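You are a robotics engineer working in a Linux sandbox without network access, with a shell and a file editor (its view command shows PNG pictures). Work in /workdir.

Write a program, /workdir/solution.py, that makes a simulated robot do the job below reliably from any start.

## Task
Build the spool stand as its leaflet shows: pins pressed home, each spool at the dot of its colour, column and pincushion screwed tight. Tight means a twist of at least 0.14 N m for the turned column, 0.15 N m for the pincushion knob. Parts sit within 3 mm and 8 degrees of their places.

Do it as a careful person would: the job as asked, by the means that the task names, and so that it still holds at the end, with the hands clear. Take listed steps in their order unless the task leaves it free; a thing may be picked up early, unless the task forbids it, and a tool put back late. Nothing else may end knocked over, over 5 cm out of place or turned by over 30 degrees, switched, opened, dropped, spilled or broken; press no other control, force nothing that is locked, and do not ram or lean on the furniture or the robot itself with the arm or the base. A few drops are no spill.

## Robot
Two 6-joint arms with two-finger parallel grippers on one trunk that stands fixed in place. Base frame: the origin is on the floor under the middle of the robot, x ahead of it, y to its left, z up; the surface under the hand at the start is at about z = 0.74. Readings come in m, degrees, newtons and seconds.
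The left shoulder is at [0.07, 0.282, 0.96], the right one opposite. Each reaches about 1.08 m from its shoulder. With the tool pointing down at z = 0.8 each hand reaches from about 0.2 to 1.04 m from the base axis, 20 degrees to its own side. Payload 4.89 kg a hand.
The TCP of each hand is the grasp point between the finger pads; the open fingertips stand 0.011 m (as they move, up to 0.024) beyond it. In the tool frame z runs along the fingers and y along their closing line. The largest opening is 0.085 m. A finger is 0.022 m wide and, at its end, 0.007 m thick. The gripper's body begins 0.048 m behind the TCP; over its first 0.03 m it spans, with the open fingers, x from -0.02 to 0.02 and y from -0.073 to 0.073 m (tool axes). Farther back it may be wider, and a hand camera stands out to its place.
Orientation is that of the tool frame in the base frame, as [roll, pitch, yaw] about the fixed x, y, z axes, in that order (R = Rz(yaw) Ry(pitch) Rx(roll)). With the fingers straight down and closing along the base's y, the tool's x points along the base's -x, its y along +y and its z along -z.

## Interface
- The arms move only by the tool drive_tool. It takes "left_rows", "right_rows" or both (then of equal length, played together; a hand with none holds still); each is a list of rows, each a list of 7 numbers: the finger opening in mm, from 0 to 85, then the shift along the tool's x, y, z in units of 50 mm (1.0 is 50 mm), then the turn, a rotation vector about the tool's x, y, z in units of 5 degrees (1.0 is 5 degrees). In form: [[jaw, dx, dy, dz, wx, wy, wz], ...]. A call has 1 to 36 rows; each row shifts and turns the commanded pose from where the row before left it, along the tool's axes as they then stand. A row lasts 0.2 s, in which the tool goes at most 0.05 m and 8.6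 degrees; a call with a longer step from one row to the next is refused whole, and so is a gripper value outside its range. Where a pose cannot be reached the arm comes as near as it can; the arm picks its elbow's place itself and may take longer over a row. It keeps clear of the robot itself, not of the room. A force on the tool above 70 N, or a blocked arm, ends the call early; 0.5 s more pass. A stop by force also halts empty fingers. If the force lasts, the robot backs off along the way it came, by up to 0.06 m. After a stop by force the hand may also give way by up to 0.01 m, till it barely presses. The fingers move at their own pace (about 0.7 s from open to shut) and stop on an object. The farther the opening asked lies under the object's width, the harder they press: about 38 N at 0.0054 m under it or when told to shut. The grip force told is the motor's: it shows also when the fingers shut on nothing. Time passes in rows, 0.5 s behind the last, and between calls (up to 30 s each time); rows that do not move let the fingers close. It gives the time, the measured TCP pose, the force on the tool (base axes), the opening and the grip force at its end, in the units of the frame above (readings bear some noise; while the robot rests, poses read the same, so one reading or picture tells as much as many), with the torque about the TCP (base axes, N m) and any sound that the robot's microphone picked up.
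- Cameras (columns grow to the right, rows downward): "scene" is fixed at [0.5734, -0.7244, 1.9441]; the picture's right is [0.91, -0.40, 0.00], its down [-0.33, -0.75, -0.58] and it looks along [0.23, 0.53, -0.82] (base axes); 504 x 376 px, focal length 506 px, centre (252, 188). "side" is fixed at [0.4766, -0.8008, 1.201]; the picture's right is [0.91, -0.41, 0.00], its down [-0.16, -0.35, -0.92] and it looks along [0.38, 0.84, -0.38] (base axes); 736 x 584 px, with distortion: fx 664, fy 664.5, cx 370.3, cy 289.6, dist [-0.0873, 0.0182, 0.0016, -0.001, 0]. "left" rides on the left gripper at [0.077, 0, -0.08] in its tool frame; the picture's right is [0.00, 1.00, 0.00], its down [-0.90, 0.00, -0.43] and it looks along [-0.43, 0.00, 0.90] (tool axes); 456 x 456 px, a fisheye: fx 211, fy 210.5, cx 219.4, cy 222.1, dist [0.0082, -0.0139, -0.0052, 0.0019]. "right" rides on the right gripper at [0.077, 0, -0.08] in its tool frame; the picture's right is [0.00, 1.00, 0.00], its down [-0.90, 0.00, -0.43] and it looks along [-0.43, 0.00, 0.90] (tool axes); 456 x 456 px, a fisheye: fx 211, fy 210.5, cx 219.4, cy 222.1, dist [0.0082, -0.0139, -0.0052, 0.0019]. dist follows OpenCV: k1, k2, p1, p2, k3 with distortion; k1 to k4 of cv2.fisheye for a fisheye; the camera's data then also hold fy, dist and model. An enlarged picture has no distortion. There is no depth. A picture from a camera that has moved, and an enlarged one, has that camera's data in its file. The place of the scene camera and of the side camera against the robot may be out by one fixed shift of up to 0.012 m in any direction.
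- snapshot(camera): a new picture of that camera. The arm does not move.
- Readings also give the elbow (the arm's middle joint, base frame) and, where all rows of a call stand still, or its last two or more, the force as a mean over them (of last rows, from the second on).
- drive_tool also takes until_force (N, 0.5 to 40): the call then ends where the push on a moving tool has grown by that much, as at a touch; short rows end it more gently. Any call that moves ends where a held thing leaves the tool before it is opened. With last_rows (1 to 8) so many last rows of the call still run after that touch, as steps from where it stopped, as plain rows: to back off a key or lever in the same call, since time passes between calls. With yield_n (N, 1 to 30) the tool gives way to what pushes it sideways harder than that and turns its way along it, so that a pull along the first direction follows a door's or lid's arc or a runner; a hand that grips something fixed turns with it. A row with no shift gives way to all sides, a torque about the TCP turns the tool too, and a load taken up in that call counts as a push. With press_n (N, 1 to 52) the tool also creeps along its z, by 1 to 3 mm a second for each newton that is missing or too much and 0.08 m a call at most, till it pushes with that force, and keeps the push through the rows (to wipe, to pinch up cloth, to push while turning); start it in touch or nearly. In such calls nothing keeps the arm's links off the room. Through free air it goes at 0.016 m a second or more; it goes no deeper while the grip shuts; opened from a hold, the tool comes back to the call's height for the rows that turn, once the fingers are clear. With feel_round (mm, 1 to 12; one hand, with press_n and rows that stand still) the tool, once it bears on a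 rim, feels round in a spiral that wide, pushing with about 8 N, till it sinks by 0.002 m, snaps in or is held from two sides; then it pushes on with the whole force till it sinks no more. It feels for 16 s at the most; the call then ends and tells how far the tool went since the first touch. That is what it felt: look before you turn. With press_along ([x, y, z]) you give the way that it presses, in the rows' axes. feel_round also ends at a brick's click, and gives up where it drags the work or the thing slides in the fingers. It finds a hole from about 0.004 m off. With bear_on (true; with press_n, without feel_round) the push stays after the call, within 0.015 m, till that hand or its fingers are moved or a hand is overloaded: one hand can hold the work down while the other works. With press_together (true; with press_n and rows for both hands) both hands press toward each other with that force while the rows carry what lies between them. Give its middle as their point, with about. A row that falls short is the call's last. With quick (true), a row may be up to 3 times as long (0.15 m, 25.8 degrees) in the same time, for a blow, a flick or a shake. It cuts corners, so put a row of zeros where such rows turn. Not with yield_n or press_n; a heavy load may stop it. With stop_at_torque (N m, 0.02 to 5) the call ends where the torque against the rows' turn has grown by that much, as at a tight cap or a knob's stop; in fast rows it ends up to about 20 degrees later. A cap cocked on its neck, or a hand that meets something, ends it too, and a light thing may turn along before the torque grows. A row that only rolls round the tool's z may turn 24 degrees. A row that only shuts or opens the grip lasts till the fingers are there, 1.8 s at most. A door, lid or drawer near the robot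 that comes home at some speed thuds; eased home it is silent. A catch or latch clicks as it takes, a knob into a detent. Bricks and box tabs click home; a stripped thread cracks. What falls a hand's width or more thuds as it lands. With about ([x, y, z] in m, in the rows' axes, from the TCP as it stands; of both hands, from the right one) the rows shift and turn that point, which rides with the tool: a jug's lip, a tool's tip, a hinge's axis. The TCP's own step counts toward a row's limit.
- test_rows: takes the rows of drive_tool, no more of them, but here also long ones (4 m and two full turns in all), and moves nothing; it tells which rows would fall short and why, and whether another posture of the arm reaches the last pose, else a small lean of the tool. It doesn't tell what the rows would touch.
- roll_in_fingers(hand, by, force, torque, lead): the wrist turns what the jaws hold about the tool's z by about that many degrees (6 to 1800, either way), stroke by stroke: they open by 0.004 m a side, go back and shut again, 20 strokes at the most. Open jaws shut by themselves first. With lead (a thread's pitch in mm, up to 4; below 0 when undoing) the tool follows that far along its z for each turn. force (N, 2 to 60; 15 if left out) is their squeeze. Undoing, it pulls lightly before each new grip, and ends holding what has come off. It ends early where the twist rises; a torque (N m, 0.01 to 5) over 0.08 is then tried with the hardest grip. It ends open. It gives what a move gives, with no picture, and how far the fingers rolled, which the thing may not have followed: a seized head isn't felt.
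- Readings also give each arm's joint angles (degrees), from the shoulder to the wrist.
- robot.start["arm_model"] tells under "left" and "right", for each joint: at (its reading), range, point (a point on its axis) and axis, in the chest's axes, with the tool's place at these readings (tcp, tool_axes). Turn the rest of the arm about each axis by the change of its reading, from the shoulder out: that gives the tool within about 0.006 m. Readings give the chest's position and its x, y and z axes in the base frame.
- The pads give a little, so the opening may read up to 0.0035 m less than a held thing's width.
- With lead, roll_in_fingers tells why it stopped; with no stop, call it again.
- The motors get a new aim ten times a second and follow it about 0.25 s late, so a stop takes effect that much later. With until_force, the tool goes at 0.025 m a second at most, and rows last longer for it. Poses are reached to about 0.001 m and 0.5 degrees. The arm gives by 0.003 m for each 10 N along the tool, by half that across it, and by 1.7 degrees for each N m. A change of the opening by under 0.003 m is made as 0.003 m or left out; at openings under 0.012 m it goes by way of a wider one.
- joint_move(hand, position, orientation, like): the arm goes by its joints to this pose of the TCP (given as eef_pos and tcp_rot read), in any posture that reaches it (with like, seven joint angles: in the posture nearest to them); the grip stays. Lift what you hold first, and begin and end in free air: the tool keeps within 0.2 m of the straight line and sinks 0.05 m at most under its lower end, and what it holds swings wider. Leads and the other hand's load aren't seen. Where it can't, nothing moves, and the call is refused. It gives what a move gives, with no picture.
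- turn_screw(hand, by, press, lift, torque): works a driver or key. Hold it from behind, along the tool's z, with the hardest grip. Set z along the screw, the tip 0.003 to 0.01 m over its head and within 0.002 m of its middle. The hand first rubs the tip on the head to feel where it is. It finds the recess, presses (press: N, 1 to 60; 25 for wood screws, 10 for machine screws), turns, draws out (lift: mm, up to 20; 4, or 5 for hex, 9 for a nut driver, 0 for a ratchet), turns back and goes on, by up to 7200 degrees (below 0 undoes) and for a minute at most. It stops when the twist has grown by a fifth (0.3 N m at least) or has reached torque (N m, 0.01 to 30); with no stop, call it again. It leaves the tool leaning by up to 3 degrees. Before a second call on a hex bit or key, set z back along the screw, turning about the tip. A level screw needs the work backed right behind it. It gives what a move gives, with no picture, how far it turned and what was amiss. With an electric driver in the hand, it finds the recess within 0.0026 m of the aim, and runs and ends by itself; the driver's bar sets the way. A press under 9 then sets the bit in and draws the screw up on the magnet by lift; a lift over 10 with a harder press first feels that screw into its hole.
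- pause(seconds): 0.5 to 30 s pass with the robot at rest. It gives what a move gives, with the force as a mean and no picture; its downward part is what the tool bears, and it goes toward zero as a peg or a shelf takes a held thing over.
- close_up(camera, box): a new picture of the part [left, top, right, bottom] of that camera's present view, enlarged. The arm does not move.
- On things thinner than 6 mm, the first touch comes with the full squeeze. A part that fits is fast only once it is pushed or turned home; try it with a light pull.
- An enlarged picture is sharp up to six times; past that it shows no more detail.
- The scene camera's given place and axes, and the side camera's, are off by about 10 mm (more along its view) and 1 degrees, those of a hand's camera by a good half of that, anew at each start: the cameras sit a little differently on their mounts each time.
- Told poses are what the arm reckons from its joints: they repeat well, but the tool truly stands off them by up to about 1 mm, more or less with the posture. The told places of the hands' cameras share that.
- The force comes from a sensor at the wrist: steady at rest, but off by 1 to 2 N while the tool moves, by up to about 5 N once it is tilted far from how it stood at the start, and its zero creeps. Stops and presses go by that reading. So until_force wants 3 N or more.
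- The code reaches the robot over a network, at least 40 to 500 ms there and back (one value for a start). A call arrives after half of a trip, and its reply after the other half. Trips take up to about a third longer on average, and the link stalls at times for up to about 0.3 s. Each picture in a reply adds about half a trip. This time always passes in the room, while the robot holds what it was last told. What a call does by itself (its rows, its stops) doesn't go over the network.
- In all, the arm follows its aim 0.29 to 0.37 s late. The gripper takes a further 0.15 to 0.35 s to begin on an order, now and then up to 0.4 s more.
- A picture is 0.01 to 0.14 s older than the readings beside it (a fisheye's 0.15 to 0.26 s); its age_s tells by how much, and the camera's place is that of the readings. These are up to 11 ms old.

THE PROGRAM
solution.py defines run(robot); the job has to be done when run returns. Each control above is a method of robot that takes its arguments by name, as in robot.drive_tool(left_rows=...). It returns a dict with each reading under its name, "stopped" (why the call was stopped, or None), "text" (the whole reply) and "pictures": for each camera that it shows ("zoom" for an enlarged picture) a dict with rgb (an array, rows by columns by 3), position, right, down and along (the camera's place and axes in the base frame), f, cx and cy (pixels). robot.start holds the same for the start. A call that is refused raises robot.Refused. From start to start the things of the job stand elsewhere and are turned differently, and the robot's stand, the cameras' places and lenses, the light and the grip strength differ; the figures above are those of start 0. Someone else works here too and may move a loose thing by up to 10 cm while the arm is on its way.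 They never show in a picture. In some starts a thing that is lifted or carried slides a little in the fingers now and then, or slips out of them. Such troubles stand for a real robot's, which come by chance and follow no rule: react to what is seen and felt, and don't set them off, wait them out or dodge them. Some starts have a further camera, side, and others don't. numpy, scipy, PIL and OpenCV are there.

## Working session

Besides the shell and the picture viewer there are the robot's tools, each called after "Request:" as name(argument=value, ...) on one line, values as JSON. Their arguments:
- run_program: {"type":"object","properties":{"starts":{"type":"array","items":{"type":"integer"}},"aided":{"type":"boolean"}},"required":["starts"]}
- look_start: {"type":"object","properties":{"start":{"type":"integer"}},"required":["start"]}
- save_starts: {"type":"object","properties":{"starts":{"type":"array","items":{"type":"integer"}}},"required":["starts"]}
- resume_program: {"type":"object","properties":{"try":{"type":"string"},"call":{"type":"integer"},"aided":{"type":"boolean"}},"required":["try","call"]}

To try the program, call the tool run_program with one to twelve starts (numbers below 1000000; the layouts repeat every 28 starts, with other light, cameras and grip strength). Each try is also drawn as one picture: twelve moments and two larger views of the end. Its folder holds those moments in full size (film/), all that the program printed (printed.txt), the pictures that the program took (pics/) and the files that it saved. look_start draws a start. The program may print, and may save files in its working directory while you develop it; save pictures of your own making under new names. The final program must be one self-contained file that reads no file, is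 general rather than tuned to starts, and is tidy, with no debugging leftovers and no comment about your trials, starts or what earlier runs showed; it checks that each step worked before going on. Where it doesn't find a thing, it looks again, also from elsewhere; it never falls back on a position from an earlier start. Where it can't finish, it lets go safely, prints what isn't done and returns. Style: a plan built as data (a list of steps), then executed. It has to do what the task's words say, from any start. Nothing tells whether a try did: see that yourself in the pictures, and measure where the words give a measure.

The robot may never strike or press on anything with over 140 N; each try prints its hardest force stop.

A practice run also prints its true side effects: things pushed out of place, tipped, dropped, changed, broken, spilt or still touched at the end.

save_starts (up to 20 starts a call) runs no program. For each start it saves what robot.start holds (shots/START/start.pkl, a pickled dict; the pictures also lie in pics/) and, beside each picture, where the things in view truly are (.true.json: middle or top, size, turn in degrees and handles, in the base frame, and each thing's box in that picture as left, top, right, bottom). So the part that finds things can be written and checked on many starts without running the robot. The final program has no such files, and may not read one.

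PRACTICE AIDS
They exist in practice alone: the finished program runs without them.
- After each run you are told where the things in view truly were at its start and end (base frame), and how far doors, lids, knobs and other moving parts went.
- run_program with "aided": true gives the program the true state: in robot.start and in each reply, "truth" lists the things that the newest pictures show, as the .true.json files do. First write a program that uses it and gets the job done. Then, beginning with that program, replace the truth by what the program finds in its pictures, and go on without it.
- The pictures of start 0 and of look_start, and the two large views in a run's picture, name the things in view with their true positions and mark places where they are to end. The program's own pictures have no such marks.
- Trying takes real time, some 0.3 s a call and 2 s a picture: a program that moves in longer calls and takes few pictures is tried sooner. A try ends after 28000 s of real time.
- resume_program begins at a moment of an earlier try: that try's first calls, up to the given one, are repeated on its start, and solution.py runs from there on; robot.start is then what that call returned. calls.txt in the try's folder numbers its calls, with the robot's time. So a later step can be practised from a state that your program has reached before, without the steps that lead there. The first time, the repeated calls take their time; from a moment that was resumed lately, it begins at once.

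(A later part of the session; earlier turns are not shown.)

```bash
cd /workdir && cat src/p3_hand.py src/p4_bench.py
```

```text
# ---------------------------------------------------------------- room to move

def box_corners(boxes):
    picks = np.array(list(itertools.product((0, 1), repeat=3)))
    return boxes[:, picks, np.arange(3)].reshape(-1, 3)


def clearance(tool, boxes, cloud, floor=TABLE, links=()):
    """The least distance of boxes in the tool frame, and of the arm's links, from a cloud and a floor."""
    least = carry(tool, box_corners(boxes))[:, 2].min() - floor
    local = carry(inverse(tool), cloud)
    local = local[((local > boxes.min((0, 1)) - 30 * MM) & (local < boxes.max((0, 1)) + 30 * MM)).all(axis=1)]
    if len(local):
        outside = np.maximum(np.maximum(boxes[:, :1] - local, local - boxes[:, 1:]), 0)
        least = min(least, math.sqrt((outside ** 2).sum(axis=-1).min()))
    for start, end, radius in links:
        lowest = min(start[2], end[2]) - radius - 10 * MM
        least = min(least, lowest - TABLE)
        near = cloud[cloud[:, 2] > lowest - 30 * MM] - start
        if len(near):
            link = end - start
            nearest = np.clip(near @ link / (link @ link), 0, 1)[:, None] * link
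            least = min(least, np.linalg.norm(near - nearest, axis=1).min() - radius - 10 * MM)
    return least


def ladder(side, tool):
    """Postures that rise from this pose, straight up as far as the arm reaches."""
    rungs = [joints_for(side, tool, spare=0)]
    if rungs[0] is None:
        raise Trouble("a pose is out of reach")
    for _ in range(7):
        higher = joints_for(side, raised(arm_at(side, rungs[-1])[0], 40 * MM))
        rungs.append(rungs[-1] - np.array([0, 0.05, 0.05, 0, 0, 0]) if higher is None else higher)
    return rungs


def sweep(side, first, last, step):
    """The arm on its way between two postures, at most a step and 8 degrees at a time."""
    count = 1
    while True:
        arms = [arm_at(side, joints) for joints in np.linspace(first, last, count + 1)]
        longest = max(max(distance(a, b) / step, np.linalg.norm(rotation_between(a, b)) / (8 * DEG))
                      for (a, _), (b, _) in zip(arms, arms[1:]))
        if longest <= 1 and np.abs(last - first).max() <= count * 12 * DEG:
            return arms[1:]
        count = max(count + 1, math.ceil(count * longest))


def route(side, start, goal, boxes, cloud):
    """Poses that lead up from the start, across above everything, and down to the goal."""
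    up, down = ladder(side, start), ladder(side, goal)
    for i, j in sorted(itertools.product(range(len(up)), range(len(down))), key=sum):
        across = [arm_at(side, up[i])] + sweep(side, up[i], down[j], 20 * MM)
        if all(clearance(tool, boxes, cloud, TABLE + 65 * MM, links) > 18 * MM for tool, links in across):
            legs = [up[:i + 1], [up[i], down[j]], down[j::-1]]
            poses = []
            for leg in (leg for leg in legs if len(leg) > 1):
                poses += [tool for a, b in zip(leg, leg[1:]) for tool, _ in sweep(side, a, b, 45 * MM)]
                poses.append(poses[-1])
            return poses[:-2] + [goal]
    raise Trouble("no free way for the arm")


# ---------------------------------------------------------------- the hands

GIVE = 0.42 * MM


class Hand:
    """One arm with its gripper and camera.

    pose is the tool's measured pose and aim the commanded one, from which the rows count.
    """

    def __init__(self, robot, name, side):
        self.robot, self.name, self.side = robot, name, side
        self.height_error, self.lens_error, self.table_colour = 0.0, np.eye(4), None
        self.force_zero, self.torque_zero = np.zeros(3), np.zeros(3)
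        self.read(robot.start)
        self.aim, self.arrivals, self.opening = self.pose, 0, WIDEST
        self.fisheye = robot.start["pictures"][name]
        self.mount = inverse(self.pose) @ camera_pose(self.fisheye)
        self.load, self.grasp, self.parked = None, None, False

    def read(self, reply):
        axes = Rotation.from_euler("xyz", reply[f"{self.name}_tcp_rot"], degrees=True).as_matrix()
        self.pose = raised(frame(axes, reply[f"{self.name}_eef_pos"]), self.height_error)
        self.force = reply[f"{self.name}_ft_force"] - self.force_zero
        self.torque = reply[f"{self.name}_ft_torque"] - self.torque_zero
        self.gap = reply[f"{self.name}_finger_gap"]
        self.roll = reply[f"{self.name}_joint angles"][6] * DEG
        self.heard = str(reply.get("heard") or "")

    def drive(self, poses, rest=2, free=True, **options):
        """Plays one row for each pose and rests; returns why the robot stopped, or None."""
        poses = [self.aim] + list(poses)
        poses += poses[-1:] * rest
        rows = [[round(float(value), 6) for value in (self.opening / MM, *((inverse(a) @ b)[:3, 3] / (50 * MM)),
                                                      *(rotation_between(a, b) / (5 * DEG)))]
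                for a, b in zip(poses, poses[1:])]
        for first in range(0, len(rows), 36):
            try:
                reply = self.robot.drive_tool(**{f"{self.name}_rows": rows[first:first + 36]}, **options)
            except self.robot.Refused as refusal:
                raise Trouble(f"the robot refused a move: {refusal}") from refusal
            self.read(reply)
            if reply["stopped"]:
                self.aim, self.arrivals = self.pose, 0
                return reply["stopped"]
            self.aim = poses[min(first + 36, len(rows))]
        if free:
            self.arrivals = 1 if distance(self.aim, self.pose) > 2 * MM else min(self.arrivals + 1, 5)
            self.aim = blend(self.aim, self.pose, 1 / self.arrivals)
        return None

    def line(self, goal, step=30 * MM, **options):
        angle = np.linalg.norm(rotation_between(self.aim, goal))
        count = max(1, math.ceil(max(distance(self.aim, goal) / step, angle / (8 * DEG))))
        return self.drive([blend(self.aim, goal, (k + 1) / count) for k in range(count)], **options)

    def go(self, goal, **options):
        """A straight move that nothing may stop."""
        stopped = self.line(goal, **options)
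        if stopped:
            raise Trouble(f"the {self.name} hand was stopped: {stopped}")

    def travel(self, goal, cloud):
        boxes = gripper_boxes(max(self.gap, self.opening))
        if self.load:
            points = carry(self.load.seat, self.load.shape.cloud)
            boxes = np.concatenate([boxes, [[points.min(axis=0), points.max(axis=0)]]])
        stopped = self.drive(route(self.side, self.aim, goal, boxes, cloud))
        if stopped or distance(self.pose, goal) > 8 * MM:
            raise Trouble(f"the {self.name} hand did not arrive: {stopped}")

    def set_opening(self, opening):
        self.opening = min(opening, WIDEST)
        self.drive([], rest=1, free=False)

    def tare(self):
        """Takes what the wrist feels in free air as its zero."""
        self.drive([], rest=3, free=False)
        self.force_zero, self.torque_zero = self.force_zero + self.force, self.torque_zero + self.torque
        self.force, self.torque = np.zeros(3), np.zeros(3)

    def press(self, force, poses=(), rest=8, **options):
        """Pushes straight down with this force while the rows play; returns why it stopped, or None."""
        stopped = self.drive(poses, rest, free=False, press_n=float(max(1.0, force + self.force_zero[2])),
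                             press_along=[float(value) for value in -self.aim[2, :3]], **options)
        self.aim, self.arrivals = self.pose, 0
        return stopped

    def ease(self):
        """Takes the push off what the hand presses on."""
        for _ in range(3):
            if self.force[2] < 2.0:
                break
            self.drive([raised(self.aim, min(self.force[2], 25) * GIVE)], free=False)
            self.aim, self.arrivals = self.pose, 0

    def picture(self, low, high):
        """An enlarged picture of the rays between two corners, given as slopes in the camera's axes."""
        (left, top), (right, bottom), (u, v) = low, high, (np.array(low) + high) / 2
        window = np.array([[left, v], [u, top], [right, v], [u, bottom]])
        pixels = (unit(window) * np.arctan(np.linalg.norm(window, axis=1, keepdims=True)) * self.fisheye["f"]
                  + [self.fisheye["cx"], self.fisheye["cy"]])
        box = np.clip(pixels[np.arange(4), [0, 1, 0, 1]], 0, len(self.fisheye["rgb"]))
        try:
            return self.robot.close_up(camera=self.name, box=[round(value) for value in box])["pictures"]["zoom"]
        except self.robot.Refused as refusal:
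            raise Trouble(f"the robot refused a picture: {refusal}") from refusal

    def look(self, middle, radius):
        """A view of a ball round a point."""
        local = carry(inverse(self.pose @ self.mount @ self.lens_error), middle)
        half = radius * np.linalg.norm(local) / local[2] ** 2
        return View(self.picture(local[:2] / local[2] - half, local[:2] / local[2] + half), self)

    def panorama(self):
        """A wide view of all that lies before the fingers."""
        centres = [np.array(centre) for centre in itertools.product((-0.54, 0.0, 0.54), (-0.52, 0.0))]
        return View(stitched([self.picture(centre - 0.33, centre + 0.33) for centre in centres]), self)

    def camera_at(self, eye, axes):
        """The tool's pose with these axes that puts the camera at the eye."""
        return frame(axes[:3, :3], np.array(eye) - axes[:3, :3] @ self.mount[:3, 3])


# ---------------------------------------------------------------- knowing where things are

THINGS = {
    "leaflet": LEAFLET, "base": BASE, "rack": RACK, "column": COLUMN, "deck": DECK,
    **{f"pin {number}": PIN for number in range(1, 6)},
    **{f"{colour} spool": shape for colour, shape in SPOOLS.items()},
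    "knob": KNOB, "bobbin 1": BOBBIN, "bobbin 2": BOBBIN, "thimble": THIMBLE}
LANDMARKS = ("leaflet", "base", "rack", "column")

# Where the left camera stands for a survey, and the tool's tilt; the right one stands opposite.
VIEWPOINTS = [((0.38, 0.26, 1.22), -25 * DEG), ((0.64, 0.26, 1.16), 0.0), ((0.78, 0.20, 1.16), -6 * DEG)]
PARKING = np.array([0.42, 0.40, 1.10])
SURE, LIKELY = 0.5, 0.38


def grid(xs, ys, zs):
    return np.array(list(itertools.product(xs, ys, zs)))


class Bench:
    """The hands and the things, and the looking that keeps their places true."""

    def __init__(self, robot):
        self.hands = [Hand(robot, "left", 1), Hand(robot, "right", -1)]
        self.things = {name: Thing(name, shape) for name, shape in THINGS.items()}
        for pin, slot in zip((thing for thing in self.things.values() if thing.shape is PIN), RACK_SLOTS):
            pin.host, pin.seat = self.things["rack"], slot

    def others(self, *things):
        return [other for other in self.things.values() if other.pose is not None and other not in things]

    def with_riders(self, thing):
        return [thing] + [other for other in self.things.values() if other.rides_on(thing)]

    def seat_of(self, step):
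        return step.seat if step.host is None else self.things[step.host].pose @ step.seat

    def cloud(self, *things):
        """Points on everything but these things and the hands' loads, and on the walls that may stand beside them."""
        known = self.others(*things, *(hand.load for hand in self.hands))
        sides = [other.pose[1, 3] for other in self.others()] + [-0.44, 0.44]
        walls = grid(np.arange(0.2, 1.3, 0.05), (min(sides) - 0.22, max(sides) + 0.22), np.arange(TABLE, 1.5, 0.05))
        return np.concatenate([walls] + [carry(other.pose, other.shape.cloud) for other in known])

    def park(self, hand):
        if not hand.parked:
            hand.travel(shift(*PARKING * [1, hand.side, 1]) @ hand_axes(math.pi, 0), self.cloud())
            hand.parked = True

    def fly(self, hand, goal):
        """Brings a hand to a pose above the things, with the other hand out of its way."""
        self.park(next(other for other in self.hands if other is not hand))
        hand.parked = False
        hand.travel(goal, self.cloud())

    def fit(self, view, thing, spread, reach, pivot=None):
        """Corrects a thing's pose, with all that is fast on it, by a view; returns how well it then fits."""
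        group = [part for part in self.with_riders(thing) if part is thing or part.fast]
        motion, share = refine(
            view, [body for part in group for body in bodies_of(part.shape.solids, part.pose)],
            [body for other in self.others(*group) for body in other.bodies()],
            shift(*thing.middle) if pivot is None else pivot, spread, max(4.0, reach / view.pixel_size(thing.middle)))
        if share > SURE:
            thing.put(motion @ thing.pose, thing.host)
        return share

    def recognise(self, views, thing):
        """A loose thing in wide views, near its last place or else anywhere: (score, pose)."""
        group = self.with_riders(thing)
        if any(part.fast for part in group) and max(self.fit(view, thing, ON_TABLE / 3, 4 * MM) for view in views) > SURE:
            return 1.0, thing.pose
        others = self.others(*group)
        found = [settle(view, view.covered(others), thing, thing.pose, 20 * MM, others)
                 for view in views if thing.pose is not None]
        if max((score for score, _ in found), default=0) < SURE:
            cell = 0.1 if thing.shape.extent < 0.05 else 0.15
            spots = grid(np.arange(0.55, 1.26, cell), np.arange(-0.6, 0.61, cell), [0])[:, :2]
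            found.append(search(views, thing, others, spots, cell))
        return max(found, key=lambda entry: entry[0])

    def free_slots(self, pin):
        taken = [other.seat for other in self.others(pin) if other.host is self.things["rack"]]
        return [slot for slot in RACK_SLOTS if all(distance(slot, seat) > 20 * MM for seat in taken)]

    def survey(self, names=THINGS):
        """Finds the things on the table anew, from further viewpoints while any is in doubt."""
        scores = {self.things[name]: 0.0 for name in names if self.things[name].host is None}
        for eye, tilt in VIEWPOINTS:
            views = []
            for hand in self.hands:
                hand.opening = hand.opening if hand.load else WIDEST
                self.fly(hand, hand.camera_at(np.array(eye) * [1, hand.side, 1], hand_axes(math.pi, tilt)))
                views.append(hand.panorama())
                if hand.table_colour is None:
                    hand.table_colour = views[-1].median(grid(np.arange(0.58, 1, 0.015), np.arange(-0.4, 0.4, 0.025), [TABLE]))
            for thing in [thing for thing, score in scores.items() if score < SURE]:
                score, pose = self.recognise(views, thing)
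                if score > max(LIKELY, scores[thing]):
                    scores[thing] = score
                    thing.put(pose)
            if min(scores.values()) >= SURE:
                break
        for thing, score in scores.items():
            if score < LIKELY:
                thing.put(None)

    def calibration_poses(self, hand, count=6):
        """Poses from which a hand's camera faces the base in ways as different as the arm allows."""
        target, cloud, options = self.things["base"].middle, self.cloud(), []
        for lean, side, azimuth in itertools.product((0, 20, 40), (-25, 0, 25), range(0, 360, 20)):
            axes = turn(x=side * DEG, y=-lean * DEG) @ hand_axes(azimuth * DEG, 0)
            sight = (axes @ hand.mount)[:3, 2]
            tool = hand.camera_at(target - 0.27 * sight, axes)
            joints = joints_for(hand.side, tool, spare=15 * MM)
            if joints is not None and sight[2] < -0.7 and clearance(
                    tool, gripper_boxes(WIDEST), cloud, TABLE + 50 * MM, arm_at(hand.side, joints)[1]) > 40 * MM:
                options.append((joints[5], tool))
        if len(options) < count:
            raise Trouble(f"the {hand.name} camera cannot get round the base")
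        chosen = [min(options, key=lambda option: option[0])]
        while len(chosen) < count:
            chosen.append(max(options, key=lambda option: min(
                np.linalg.norm(rotation_between(option[1], tool)) for _, tool in chosen)))
        return [tool for _, tool in sorted(chosen, key=lambda option: option[0])]

    def calibrate(self, hand):
        """Finds how a hand's camera sits on its mount, from views of the base's dots."""
        base, sightings = self.things["base"], []
        dots = np.array([solid.place[:3, 3] + UP * solid.z[-1] for solid in BASE.solids[2:]])
        for tool in self.calibration_poses(hand):
            self.fly(hand, tool)
            view = hand.look(base.middle, 0.115)
            score, pose = settle(view, view.covered([]), base, base.pose, 25 * MM, [])
            motion, share = refine(view, bodies_of(BASE.solids, pose), [], pose, np.array([6 * MM] * 3 + [2 * DEG] * 3))
            if min(score, share) > SURE:
                sightings.append((view, motion @ pose))
        if len(sightings) < 4:
            raise Trouble(f"the {hand.name} camera did not see the base well")
        spread = np.array([6 * MM] * 3 + [0.6 * DEG] * 3 + [1 * MM, 30 * MM, 30 * MM, 20 * DEG])

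        def unpack(values):
            error = values * spread
            return (shift(*error[:3]) @ turn(*error[3:6]), error[6],
                    shift(*base.pose[:2, 3] + error[7:9], TABLE) @ turn(z=heading(sightings[0][1][:, 0]) + error[9]))

        def misses(values):
            lens, height, pose = unpack(values)
            return np.concatenate([values] + [
                (view.project(carry(pose, dots), raised(view.told, height) @ lens)
                 - view.project(carry(seen, dots))).ravel() for view, seen in sightings])

        lens, height, pose = unpack(least_squares(misses, np.zeros(len(spread)), loss="soft_l1", f_scale=1.5).x)
        hand.pose, hand.aim = (raised(tool, height - hand.height_error) for tool in (hand.pose, hand.aim))
        hand.lens_error, hand.height_error = lens, height
        base.put(pose)
```

```bash
cd /workdir && cat src/p5_job.py
```

```text
# ---------------------------------------------------------------- the plan

@dataclass
class Step:
    """A part is to be joined to a host at a seat; lead_in is how far above the seat they first meet."""
    part: str
    joint: str
    host: str = None
    seat: np.ndarray = None
    lead_in: float = 0.0


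PLAN = [
    Step("base", "slide"),
    Step("column", "screw", "base", around(0, 0, 24), 13 * MM),
    *[Step(f"pin {number}", "press", "base", around(53.9, degrees, 10), 14 * MM)
      for number, degrees in enumerate(DOT_DEGREES.values(), 1)],
    *[Step(f"{colour} spool", "rest", "base", around(53.9, degrees, 24), 56 * MM)
      for colour, degrees in DOT_DEGREES.items()],
    Step("deck", "rest", "base", around(0, 0, 140), 35.5 * MM),
    Step("knob", "screw", "base", around(0, 0, 165.8), 10 * MM),
    Step("bobbin 1", "rest", "deck", around(43, 120, 7.8), 15 * MM),
    Step("bobbin 2", "rest", "deck", around(43, 240, 7.8), 15 * MM),
    Step("thimble", "rest", "deck", around(43, 0, 7.8), 16 * MM)]


# ---------------------------------------------------------------- choosing grasps

# Where a standing part is held (mm): its width there, the height, and how much lower the fingers may reach.
GRIPS = {BASE: (7.9, 33, 5.5), COLUMN: (31.2, 112.5, 13.7), PIN: (5.9, 62, 10), DECK: (30, 19, 6.5),
         KNOB: (47.7, 12, 5.5), BOBBIN: (20.6, 6.5, 4.7), THIMBLE: (18.2, 10, 7),
         **{shape: (31.9, 44, 14) for shape in SPOOLS.values()}}
TWO_ENDED = (PIN, BOBBIN, *SPOOLS.values())
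# The most that the tool may tilt (degrees) for each kind of joint.
STEEPEST = {"slide": 30, "screw": 0, "press": 30, "rest": 30, "stand": 60}
HOVER = 70 * MM


@dataclass
class Grasp:
    """A way to hold a thing.

    tool is the tool's pose in the thing's frame, and slant its angle (degrees) to the thing's axis;
    pinch is the point between the pads in the tool's frame.
    """
    tool: np.ndarray
    slant: float
    pinch: np.ndarray
    width: float
    opening: float


@dataclass
class Move:
    """A hand takes a thing that rests in a pose, and brings it to a step's seat."""
    hand: Hand
    thing: Thing
    pose: np.ndarray
    grasp: Grasp
    step: Step


def opening_for(shape):
    return max(GRIPS[shape][0] + 14, 24) * MM


def tipped(pose):
    """By how many degrees a thing's axis leans from upright."""
    return round(math.degrees(math.acos(np.clip(pose[2, 2], -1, 1))))


def tilt_for(slant, pose):
    """The tool's tilt in the room (degrees) when it holds a thing at a slant to the thing's axis."""
    return slant - math.copysign(tipped(pose), slant)


def spins_for(slant, pose):
    """Groups of like turns (degrees) about a thing's axis from which the tool can come at it."""
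    if abs(pose[2, 2]) > 0.9:
        return [range(0, 360, 15)]
    return [[(0 if slant > 0 else 180) + roll] for roll in (0, -12, 12, -24, 24)]


def grasps(shape, pose):
    """The ways to hold a thing that rests in this pose, each with the spins that the thing itself allows."""
    (width, height, depth), opening = np.array(GRIPS[shape]) * MM, opening_for(shape)
    if tipped(pose) > 25:
        body, height = shape.solids[0], shape.middle[2]
        width = 2 * np.interp(height + np.linspace(-1, 1, 23) * PAD_HALF_WIDTH, body.z, body.r).max()
        depth = min(carry(pose, shape.middle)[2] - carry(pose, shape.cloud)[:, 2].min(), height, 16 * MM) - 1.5 * MM
        opening = max(width + 11 * MM, 20 * MM)
    for slant in (slant for slant in range(-180, 181, 15) if abs(tilt_for(slant, pose)) <= 60):
        axes = hand_axes(0, slant * DEG)
        for spins in spins_for(slant, pose):
            x, y, z = (pose @ turn(z=spins[0] * DEG) @ axes)[2, :3]
            across, below = -7.5 * MM * x, depth - (opening / 2 + 7 * MM) * abs(y)
            pinch = np.array([across, 0, fingertip(width) - (PAD_HALF_WIDTH * abs(x) + across * x - below) / z])
            tool = shift(z=height) @ axes @ shift(*-pinch)
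            if below > min(3 * MM, 0.9 * depth):
                yield Grasp(tool, slant, pinch, width, opening), [spin for spin in spins if clearance(
                    turn(z=spin * DEG) @ tool, gripper_boxes(opening), shape.cloud, -1.0) > 2.5 * MM]


def awkwardness(hand, tool, boxes, cloud, floor, rise):
    """How ill a pose and the way straight up from it suit a hand; infinite where they don't."""
    lowest = carry(tool, box_corners(boxes))[:, 2].reshape(-1, 8).min(axis=1) - floor
    postures = [joints_for(hand.side, raised(tool, height)) for height in (0, rise / 5, rise / 2, rise)]
    if lowest.min() < 1 * MM or lowest[8:].min() < 8 * MM or any(joints is None for joints in postures):
        return math.inf
    room = 14 * MM
    for joints in postures:
        pose, links = arm_at(hand.side, joints)
        room = min(room, clearance(pose, boxes, cloud, 0.0, links))
        if room < 4 * MM:
            return math.inf
    stretch = max(0.0, 35 * DEG - (postures[-1][2] - postures[-1][1])) / (15 * DEG)
    tilt = math.acos(min(1.0, -tool[2, 2])) + 2 * abs(tool[2, 1]) * (floor < TABLE + 2 * MM)
    return (14 * MM - room) / (2.5 * MM) + abs(postures[0][5]) / (120 * DEG) + stretch + tilt / (20 * DEG)


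def plan_move(bench, thing, steps):
    """The best way to take a thing and bring it to the first of the steps that can be reached, or None."""
    shape, cloud = thing.shape, bench.cloud(*bench.with_riders(thing))

    def costs(hand, pose, grasp, opening, spins, rise):
        floor = carry(pose, shape.cloud)[:, 2].min()
        above, boxes = cloud[cloud[:, 2] > floor + 1 * MM], gripper_boxes(opening)
        found = {spin: awkwardness(hand, pose @ turn(z=spin * DEG) @ grasp.tool, boxes, above, floor, rise)
                 for spin in spins}
        return {spin: cost for spin, cost in found.items() if cost < math.inf}

    if isinstance(thing.host, Hand):
        takes = [(thing.host, thing.pose, replace(thing.host.grasp, tool=inverse(thing.seat)), {0: 0.0})]
    else:
        flipped = thing.pose @ shift(z=shape.height) @ turn(x=math.pi)
        takes = [(hand, pose, grasp, costs(hand, pose, grasp, grasp.opening, spins, HOVER))
                 for pose in [thing.pose] + [flipped] * (shape in TWO_ENDED and tipped(thing.pose) > 25)
                 for grasp, spins in grasps(shape, pose) for hand in bench.hands]
    for step in steps:
        target, moves = bench.seat_of(step), []
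        keyed = shape.keyed and step.joint != "stand"
        for hand, pose, grasp, taking in takes:
            if taking and abs(tilt_for(grasp.slant, target)) <= STEEPEST[step.joint]:
                spins = taking if keyed else itertools.chain(*spins_for(grasp.slant, target))
                for last, cost in costs(hand, target, grasp, opening_for(shape), spins, step.lead_in + HOVER).items():
                    first = last if keyed else min(taking, key=taking.get)
                    moves.append((taking[first] + cost + hand.parked, Move(
                        hand, thing, pose, replace(grasp, tool=turn(z=first * DEG) @ grasp.tool),
                        replace(step, seat=step.seat @ turn(z=(last - first) * DEG)))))
        if moves:
            return min(moves, key=lambda entry: entry[0])[1]
    return None


def from_segment(points, start, end):
    """How far points lie from a straight way, as seen from above."""
    offsets, way = points[:, :2] - start[:2], (end - start)[:2]
    return np.linalg.norm(offsets - np.clip(offsets @ way / (way @ way + 1e-9), 0, 1)[:, None] * way, axis=1)


def beyond_reach(point):
    """How far a point lies outside the part of the table where both hands work at ease."""
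    return max(0.0, *(np.linalg.norm((point - shoulder(side))[:2]) - 0.8 for side in (1, -1)))


def resting_places(bench, thing, lane=None):
    """Steps that set a thing down in the open near the robot: standing, or else lying with its top end forward."""
    if thing.shape is PIN:
        return [Step(thing.name, "stand", "rack", slot, 20 * MM) for slot in bench.free_slots(thing)]
    taken, steps = cKDTree(bench.cloud(thing)[:, :2]), []
    for lying in (False, True)[:1 + (tipped(thing.pose) > 25)]:
        options = []
        for spot in grid(np.arange(0.61, 0.86, 0.03), np.arange(-0.39, 0.4, 0.03), [TABLE]):
            forward = heading(shoulder(math.copysign(1, spot[1])) - spot)
            pose = shift(*spot) @ turn(z=forward) @ thing.shape.rests[lying][0]
            points = carry(pose, thing.shape.cloud[::7])
            room = min(taken.query(points[:, :2])[0].min(), 70 * MM)
            if lane:
                room = min(room, from_segment(points, *lane).min() - BASE.radius)
            way = np.linalg.norm((spot - thing.middle)[:2])
            if room > 22 * MM and way > 30 * MM and points[:, 0].min() > 0.55:
                options.append((0.04 * way + 0.4 * beyond_reach(spot) - room, pose))
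        chosen = []
        for _, pose in sorted(options, key=lambda option: option[0]):
            if len(chosen) < 10 and all(distance(pose, other) > 50 * MM for other in chosen):
                chosen.append(pose)
        steps += [Step(thing.name, "stand", None, pose) for pose in chosen]
    return steps


def base_place(bench):
    """Where the base is to stand for both hands to work on it, and the things that are in its way there."""
    base = bench.things["base"]
    start = base.pose[:3, 3]
    clouds = {other: carry(other.pose, other.shape.cloud) for other in bench.others(*bench.with_riders(base))}
    options = [(25 * beyond_reach(start) - 0.6, start, [])]
    for spot in grid(np.arange(0.64, 0.82, 0.01), np.arange(-0.15, 0.16, 0.01), [TABLE]):
        blockers = [other for other, points in clouds.items() if from_segment(points, start, spot).min()
                    < min(BASE.radius + 14 * MM, from_segment(points, start, start).min() - 1 * MM)]
        if all(other.shape in GRIPS and other.host is None for other in blockers):
            options.append((25 * beyond_reach(spot) + 0.6 * len(blockers) + np.linalg.norm(spot - start), spot, blockers))
    return min(options, key=lambda option: option[0])[1:]


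# ---------------------------------------------------------------- doing it

ATTEMPTS = 6
TIGHT = 0.24
JUST_TAKEN = np.array([1.5 * MM, 1 * MM, 0.4 * MM, 1.5 * DEG, 1.5 * DEG, 1.5 * DEG])
CARRIED = np.array([1.5 * MM, 0.3 * MM, 2 * MM, 0.5 * DEG, 3 * DEG, 0.5 * DEG])
ON_SEAT = np.array([0.7 * MM, 0.7 * MM, 2 * MM, 1 * DEG, 1 * DEG, 3 * DEG])


class Builder:
    """Carries out the steps of the plan."""

    def __init__(self, robot):
        self.bench, self.calibrated = Bench(robot), set()

    def prepare(self):
        """Leaves the hands empty and clear, the cameras calibrated and the things found."""
        bench = self.bench
        for hand in bench.hands:
            self.back_off(hand)
        for hand in bench.hands:
            if hand not in self.calibrated:
                if bench.things["base"].pose is None or not self.calibrated:
                    bench.survey(LANDMARKS)
                self.found("base")
                bench.calibrate(hand)
                self.calibrated.add(hand)
        bench.survey()
        self.empty_hands()

    def back_off(self, hand):
        hand.drive([], rest=3, free=False)
        hand.ease()
        if hand.load and hand.gap < 0.5 * GRIPS[hand.load.shape][0] * MM:
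            hand.load.put(None)
            hand.load = None
        if not hand.load and hand.opening < hand.gap + 10 * MM:
            hand.set_opening(max(hand.gap + 14 * MM, 24 * MM))

    def empty_hands(self):
        for hand in self.bench.hands:
            if hand.load:
                self.relocate(hand.load, resting_places(self.bench, hand.load))

    def found(self, name):
        thing = self.bench.things[name]
        if thing.pose is None:
            raise Trouble(f"the {name} is nowhere to be seen")
        return thing

    def perform(self, step):
        thing = self.found(step.part)
        if step.joint == "slide":
            return self.slide(thing)
        self.found(step.host)
        for _ in range(4):
            detours = resting_places(self.bench, thing) if thing.loose else []
            if self.relocate(thing, [step] + detours).joint == step.joint:
                return self.check(step)
        raise Trouble(f"no grasp brings the {thing.name} to its place")

    def slide(self, base):
        """Draws the base over the table, by its stud, to where both hands reach it."""
        bench = self.bench
        spot, blockers = base_place(bench)
        lane = base.pose[:3, 3], spot
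        if np.array_equal(*lane):
            return
        for thing in blockers:
            self.relocate(thing, resting_places(bench, thing, lane))
        move = plan_move(bench, base, [Step("base", "slide", None, frame(base.pose[:3, :3], spot))])
        if move is None:
            raise Trouble("no grasp draws the base nearer")
        hand = move.hand
        self.take(move)
        try:
            hand.go(shift(*(spot - base.pose[:3, 3])[:2]) @ hand.aim, step=8 * MM)
        finally:
            self.release(move, shift(*base.pose[:2, 3], TABLE) @ turn(z=heading(base.pose[:, 0])), None)
        self.sight(hand, base)
        if np.linalg.norm(base.pose[:3, 3] - spot) > 10 * MM:
            raise Trouble("the base did not come along")

    def relocate(self, thing, steps):
        """Brings a thing to the first of the steps that can be reached, and returns that step."""
        move = plan_move(self.bench, thing, steps)
        if move is None:
            raise Trouble(f"the {thing.name} cannot be taken and set down")
        step, begun = move.step, not thing.loose and not move.hand.load
        if not move.hand.load:
            self.take(move)
        if not begun:
            self.enter(move)
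        try:
            {"press": self.press_home, "screw": self.screw}.get(step.joint, self.lower)(move)
        finally:
            pose = self.bench.seat_of(step) if step.joint == "stand" else thing.pose
            self.release(move, pose, self.bench.things.get(step.host))
        return step

    def sight(self, hand, thing):
        """Measures a loose thing that lies under a hand."""
        view = hand.look(thing.middle, 1.15 * thing.shape.extent + 15 * MM)
        score, pose = settle(view, view.covered([]), thing, thing.pose, 14 * MM, self.bench.others(thing))
        if score < LIKELY:
            thing.put(None)
            raise Trouble(f"the {thing.name} is not where it was")
        thing.put(pose, thing.host)

    def sight_load(self, hand, spread):
        """Measures how a thing sits in the fingers."""
        thing = hand.load
        view = hand.look(thing.middle, 1.1 * thing.shape.extent + 8 * MM)
        if self.bench.fit(view, thing, spread, 3 * MM, hand.pose @ shift(*hand.grasp.pinch)) <= SURE:
            raise Trouble(f"the {thing.name} does not sit in the fingers as it should")

    def sight_host(self, hand, host):
        view = hand.look(host.middle, 1.15 * host.shape.extent + 10 * MM)
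        if self.bench.fit(view, host, ON_TABLE / 2, 4 * MM) <= SURE:
            raise Trouble(f"the {host.name} is not where it was")

    def take(self, move):
        hand, thing, grasp = move.hand, move.thing, move.grasp
        thing.put(move.pose, thing.host)
        hand.opening = grasp.opening
        self.bench.fly(hand, raised(thing.pose @ grasp.tool, HOVER))
        if thing.loose:
            self.sight(hand, thing)
        goal = thing.pose @ grasp.tool
        if distance(raised(goal, HOVER), hand.aim) > 1.5 * MM:
            hand.go(raised(goal, HOVER - 10 * MM))
        hand.tare()
        if hand.line(goal, step=5 * MM, until_force=5) and distance(hand.pose, goal) > 2.5 * MM:
            hand.go(raised(hand.aim, 30 * MM))
            raise Trouble(f"the fingers touched something beside the {thing.name}")
        hand.set_opening(0.0)
        if not -4.5 * MM < hand.gap - grasp.width < 3.5 * MM:
            hand.set_opening(grasp.opening)
            raise Trouble(f"the fingers missed the {thing.name}")
        hand.load, hand.grasp = thing, grasp
        thing.put(thing.pose, hand)
        if thing.shape is not BASE:
            self.sight_load(hand, JUST_TAKEN)

    def tool_for(self, move, height):
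        """The tool's pose that holds the thing this high above its seat."""
        return raised(self.bench.seat_of(move.step) @ inverse(move.thing.seat), height)

    def left_to_go(self, move):
        return move.thing.pose[2, 3] - self.bench.seat_of(move.step)[2, 3]

    def enter(self, move):
        """Carries the thing over its seat and lowers it till it has entered."""
        hand, step = move.hand, move.step
        hand.go(raised(hand.aim, 30 * MM), step=15 * MM)
        self.bench.fly(hand, self.tool_for(move, step.lead_in + 45 * MM))
        entered = max(step.lead_in - 4.5 * MM, 4 * MM)
        for _ in range(3):
            self.sight_load(hand, CARRIED)
            if step.host:
                self.sight_host(hand, self.bench.things[step.host])
            hand.go(self.tool_for(move, step.lead_in + 8 * MM), step=15 * MM)
            hand.tare()
            hand.line(self.tool_for(move, -2 * MM), step=3 * MM, until_force=4)
            for options in ({}, {"feel_round": 3}) if step.host else ():
                if self.left_to_go(move) > entered:
                    hand.press(8, **options)
            if self.left_to_go(move) <= entered:
                return
            hand.ease()
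            hand.go(raised(hand.aim, 45 * MM), step=15 * MM)
        raise Trouble(f"the {move.thing.name} does not go in")

    def lower(self, move):
        for options in ({}, {}, {"feel_round": 2}, {}) if move.step.host else ({},):
            if self.left_to_go(move) > 1.5 * MM:
                move.hand.press(6, rest=6 + math.ceil(self.left_to_go(move) / (3 * MM)), **options)

    def press_home(self, move):
        hand = move.hand
        for force in (16, 20, 24):
            hand.press(force, rest=10)
            if "click" in hand.heard or self.left_to_go(move) < 0.5 * MM:
                return

    def screw(self, move):
        """Turns the thing clockwise, stroke by stroke and bearing down, till it is tight."""
        hand, thing = move.hand, move.thing
        snug, turned = False, 0.0
        hand.press(10)
        while turned < 12 * 2 * math.pi:
            room = hand.roll + 160 * DEG
            if room < 45 * DEG:
                self.regrip(move)
                continue
            angles = np.arange(1, 3) * 2 * DEG if snug else np.arange(8 * DEG, min(room, 260 * DEG), 8 * DEG)
            axis = shift(*thing.pose[:3, 3])
            poses = [hand.aim] * 2 + [axis @ turn(z=-angle) @ inverse(axis) @ hand.aim for angle in angles]
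            turned += angles[-1] if not snug else 30 * DEG
            if snug:
                hand.press(8, poses, rest=4)
                if hand.torque[2] > TIGHT:
                    return
                snug = hand.torque[2] > 0.05
            else:
                snug = bool(hand.press(10, poses, rest=0, stop_at_torque=0.08))
        raise Trouble(f"the {thing.name} does not get tight")

    def regrip(self, move):
        """Lets go of a thing on its thread, rolls the wrist back and takes hold again."""
        hand, thing, tool = move.hand, move.thing, move.grasp.tool
        hand.ease()
        pose = shift(*thing.pose[:3, 3]) @ turn(z=heading(hand.pose[:, 0]) - heading(tool[:, 0]))
        hand.set_opening(move.grasp.opening)
        hand.go(pose @ tool)
        back = 160 * DEG - hand.roll
        hand.drive([hand.aim @ turn(z=-angle) for angle in np.linspace(0, back, math.ceil(back / (22 * DEG)) + 1)[1:]])
        hand.tare()
        hand.set_opening(0.0)
        thing.put(pose @ turn(z=back), hand)

    def release(self, move, pose, host):
        hand, thing = move.hand, move.thing
        hand.ease()
        thing.put(pose, host)
        hand.load = None
        hand.set_opening(opening_for(thing.shape))
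        hand.go(raised(hand.aim, HOVER), step=15 * MM)

    def check(self, step):
        """Looks whether the part sits on its seat."""
        bench = self.bench
        thing, host, hand = bench.things[step.part], bench.things[step.host], next(h for h in bench.hands if not h.parked)
        self.sight_host(hand, host)
        seat = bench.seat_of(step)
        thing.put(seat, host)
        view = hand.look(thing.middle, 1.1 * thing.shape.extent + 10 * MM)
        if bench.fit(view, thing, ON_SEAT, 5 * MM) <= SURE:
            thing.put(None)
            raise Trouble(f"the {thing.name} is not on its seat")
        off = distance(thing.pose, seat)
        turned = abs(wrapped(heading(thing.pose[:, 0]) - heading(seat[:, 0]))) * thing.shape.keyed
        if off > 2.5 * MM or turned > 5 * DEG:
            raise Trouble(f"the {thing.name} sits {off / MM:.1f} mm and {turned / DEG:.0f} degrees off")
        if not thing.shape.keyed:
            thing.put(seat, host)
        thing.fast = step.joint != "rest"

    def attempt(self, step, fresh):
        for _ in range(ATTEMPTS):
            try:
                if not fresh:
                    self.prepare()
                self.perform(step)
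                return True
            except Trouble as trouble:
                print(f"{step.part}: {trouble}")
                fresh = False
        return False

    def withdraw(self):
        for action in [self.empty_hands] + [lambda hand=hand: self.bench.park(hand) for hand in self.bench.hands]:
            try:
                action()
            except Trouble as trouble:
                print(trouble)


def run(robot):
    builder = Builder(robot)
    for number, step in enumerate(PLAN):
        if not builder.attempt(step, fresh=number > 0):
            print("Not done:", ", ".join(rest.part for rest in PLAN[number:]))
            break
    else:
        print("The spool stand is built.")
    builder.withdraw()
```

```bash
cd /workdir && cat src/devlog.py lg build.sh dev.py; ls runs; ls runs/010_start20 | head -30
```

```text
# ---------------------------------------------------------------- development logging (not in the final program)
import time as _time, traceback as _tb, pickle as _pickle
np.set_printoptions(precision=1, suppress=True, linewidth=250)
_log = open("log.txt", "w", buffering=1)
_state = dict(call=0, t=0.0, truth=[], pic=0)
def L(*a): print(f"[{_state['call']} {_state['t']:.0f}s]", *a, file=_log)
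class _Robot:
    def __init__(s, r): s.r, s.start, s.Refused = r, r.start, r.Refused
    def __getattr__(s, name):
        def call(**k):
            _state['call'] += 1
            r = getattr(s.r, name)(**k)
            _state['t'] = r.get('t', _state['t'])
            if r.get('truth'): _state['truth'] = r['truth']
            if name == 'drive_tool':
                h = 'left' if 'left_rows' in k else 'right'; rows = k[h + '_rows']
                o = {a: (round(b, 2) if isinstance(b, float) else b) for a, b in k.items() if not a.endswith('rows') and a != 'press_along'}
                extra = {a: b for a, b in r.items() if a not in s.start and a not in ('truth',) and 'allow' not in a}
                if o or r['stopped'] or extra or len(rows) <= 3:
                    L(f"    {h[0]} n{len(rows)}", o or '', np.array(r[h + '_eef_pos']) * 1000, 'roll', r[h + '_joint angles'][6], 'F', np.array(r[h + '_ft_force']), 'Tz', r[h + '_ft_torque'][2], 'gap', round(r[h + '_finger_gap'] * 1000, 1), 'gf', r[h + '_grip_force'], (r['stopped'] or '')[:130], extra or '')
            return r
        return call
def _overlay(view, groups, name):
    k = 2 if view.size.max() < 700 else 1
    im = cv2.resize(view.rgb.astype(np.uint8)[:, :, ::-1], None, fx=k, fy=k, interpolation=cv2.INTER_CUBIC)
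    for bodies, colour in groups:
        p, _ = view.outline(bodies); p = p[view.unhidden(p, view.fingers)]
        for q in view.project(p):
            x, y = np.round((q + .5) * k - .5).astype(int)
            if 0 <= y < im.shape[0] and 0 <= x < im.shape[1]: im[y:y + k, x:x + k] = colour
    cv2.imwrite(f"v{_state['call']:04d}_{name.replace(' ', '')}.jpg", im, [cv2.IMWRITE_JPEG_QUALITY, 88])
def _truth(thing):
    key = dict(knob='pincushion', pin='spool pin').get(thing.name.split()[0], thing.name.split()[0] + (' quilt' if 'spool' in thing.name else ''))
    if key == 'bobbin': key = 'full bobbin'
    c = [(np.array(t['centre']) - carry(thing.pose, [0, 0, thing.shape.height / 2])) * 1000 for t in _state['truth'] if key in t['name']]
    return f"truth-est {min(c, key=np.linalg.norm)}" if c else ''
def _wrap(owner, name, before=None, after=None):
    f = getattr(owner, name)
    def g(*a, **k):
        memo = before(*a, **k) if before else None
        r = f(*a, **k)
        if after: after(r, memo, *a, **k)
        return r
    setattr(owner, name, g)
def _after_fit(r, old, bench, view, thing, *a, **k):
    ref = thing.host.pose if isinstance(thing.host, Hand) else np.eye(4)
    d = ref[:3, :3].T @ (thing.middle - carry(old, thing.shape.middle)) * 1000
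    w = ref[:3, :3].T @ old[:3, :3] @ rotation_between(old, thing.pose) / DEG
    L(f"  fit {thing.name}{' in hand' * isinstance(thing.host, Hand)} share {r:.2f} moved {d} turned {w} at {thing.middle * 1000}", _truth(thing))
    _overlay(view, [(bodies_of(thing.shape.solids, thing.pose), (255, 255, 0))], 'fit_' + thing.name)
_wrap(Bench, 'fit', lambda b, v, t, *a, **k: t.pose, _after_fit)
_settle = settle
def settle(view, covered, thing, pose, reach, others):
    score, new = _settle(view, covered, thing, pose, reach, others)
    if view.size.max() < 700:
        t = Thing(thing.name, thing.shape); t.put(new)
        L(f"  settle {thing.name} score {score:.2f} moved {(new - pose)[:3, 3] * 1000} at {t.middle * 1000}", _truth(t))
        _overlay(view, [(bodies_of(thing.shape.solids, new), (255, 255, 0))], 'set_' + thing.name)
    return score, new
_wrap(Bench, 'recognise', None, lambda r, m, b, views, t: L(f"  recognise {t.name} {r[0]:.2f}", '' if r[1] is None else f"{carry(r[1], t.shape.middle) * 1000} tipped {tipped(r[1])}"))
_wrap(Hand, 'panorama', None, lambda v, m, h: cv2.imwrite(f"v{_state['call']:04d}_pano.jpg", v.rgb.astype(np.uint8)[::-1, ::-1, ::-1]))
_wrap(Bench, 'calibrate', None, lambda r, m, b, h: L('calibrated', h.name, h.lens_error[:3, 3] * 1000, rotation_between(np.eye(4), h.lens_error) / DEG * 10, round(h.height_error * 1000, 2), b.things['base'].pose[:3, 3] * 1000))
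_wrap(Builder, 'perform', lambda b, s: L('STEP', s.part))
_wrap(Builder, 'prepare', lambda b: L('PREPARE'))
_wrap(Builder, 'take', lambda b, m: L(' take', m.thing.name, m.hand.name, 'slant', m.grasp.slant, 'for', m.step.joint, b.bench.seat_of(m.step)[:3, 3] * 1000))
_wrap(Builder, 'release', lambda b, m, *a: L(' release', m.thing.name, 'left to go', round(b.left_to_go(m) * 1000, 1)))
_wrap(Builder, 'left_to_go', None, lambda r, m, b, mv: L('      left', round(r * 1000, 1)))
_init = Trouble.__init__
def _trouble(s, *a): L('TROUBLE', *a); _init(s, *a)
Trouble.__init__ = _trouble
_run = run
def run(robot):
    t = _time.time()
    try: _run(_Robot(robot))
    except Exception: L(_tb.format_exc()); print(_tb.format_exc()[-700:])
    L('END real', round(_time.time() - t))
#!/bin/bash
# lg RUN [from] [to] : compact log
sed -E "s/ +\{'left_mean force.*'right_mean force': \[[^]]*\]\}//; s/stopped in row ([0-9]+) \((left|right) hand\):/STOP\1/; s/the force on the tool changed by as much.*/force/; s/the torque grew.*/torque/; s/ gf [0-9.]+//; s/'//g; s/  +/ /g" runs/$1/log.txt | awk -F'[][ ]' -v a=${2:-0} -v b=${3:-99999} '$2>=a && $2<=b' | cut -c1-${W:-230}
#!/bin/bash
cd /workdir
cat src/p1_geometry.py src/p2_vision.py src/p3_hand.py src/p4_bench.py src/p5_job.py > solution.py
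[ "$1" = final ] || cat src/devlog.py >> solution.py
python -m py_compile solution.py && wc -l solution.py
import pickle, glob, sys, time, types, json, importlib, os
import numpy as np, cv2, math
from mont import mont
np.set_printoptions(precision=4, suppress=True, linewidth=170)
def module(parts=('p1_geometry','p2_vision','p3_hand','p4_bench','p5_job')):
    src=''.join(open(f'src/{p}.py').read() for p in parts)
    m=types.ModuleType('S'); sys.modules['S']=m; exec(compile(src,'all.py','exec'),m.__dict__); open('all.py','w').write(src); return m
def surveys(S):
    for f in sorted(glob.glob('runs/*/survey.pkl')):
        out,truth,mounts=pickle.load(open(f,'rb'))
        hands={n:types.SimpleNamespace(name=n,height_error=0.0,lens_error=np.eye(4)) for n in('left','right')}
        tiles={'left':[],'right':[]}
        for name,tool,gap,told,f_,centre,rgb in out:
            h=hands[name]; h.pose=tool; h.gap=gap
            tiles[name].append((h,dict(rgb=rgb,f=f_,cx=centre[0]+.5,cy=centre[1]+.5,position=told[:3,3],right=told[:3,0],down=told[:3,1],along=told[:3,2])))
        s=int(f.split('/')[1].split('start')[1])
        yield s,tiles
001_start0
004_start0
005_start7
006_start20
007_start20
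007_start48
007_start76
008_start1
009_start100
009_start101
009_start102
009_start103
009_start104
009_start105
009_start106
009_start107
009_start108
009_start109
009_start110
009_start111
010_start20
010_start4
010_start8
calls.txt
film
film.png
log.txt
pics
printed.txt
solution.py
v0012_pano.jpg
v0020_pano.jpg
v0023_set_base.jpg
v0025_set_base.jpg
v0027_set_base.jpg
v0029_set_base.jpg
v0031_set_base.jpg
v0033_set_base.jpg
v0036_set_base.jpg
v0038_set_base.jpg
v0040_set_base.jpg
v0042_set_base.jpg
v0044_set_base.jpg
v0046_set_base.jpg
v0054_pano.jpg
v0062_pano.jpg
v0070_pano.jpg
v0078_pano.jpg
v0081_set_base.jpg
v0088_set_base.jpg
v0090_set_column.jpg
v0101_pano.jpg
v0109_pano.jpg
```

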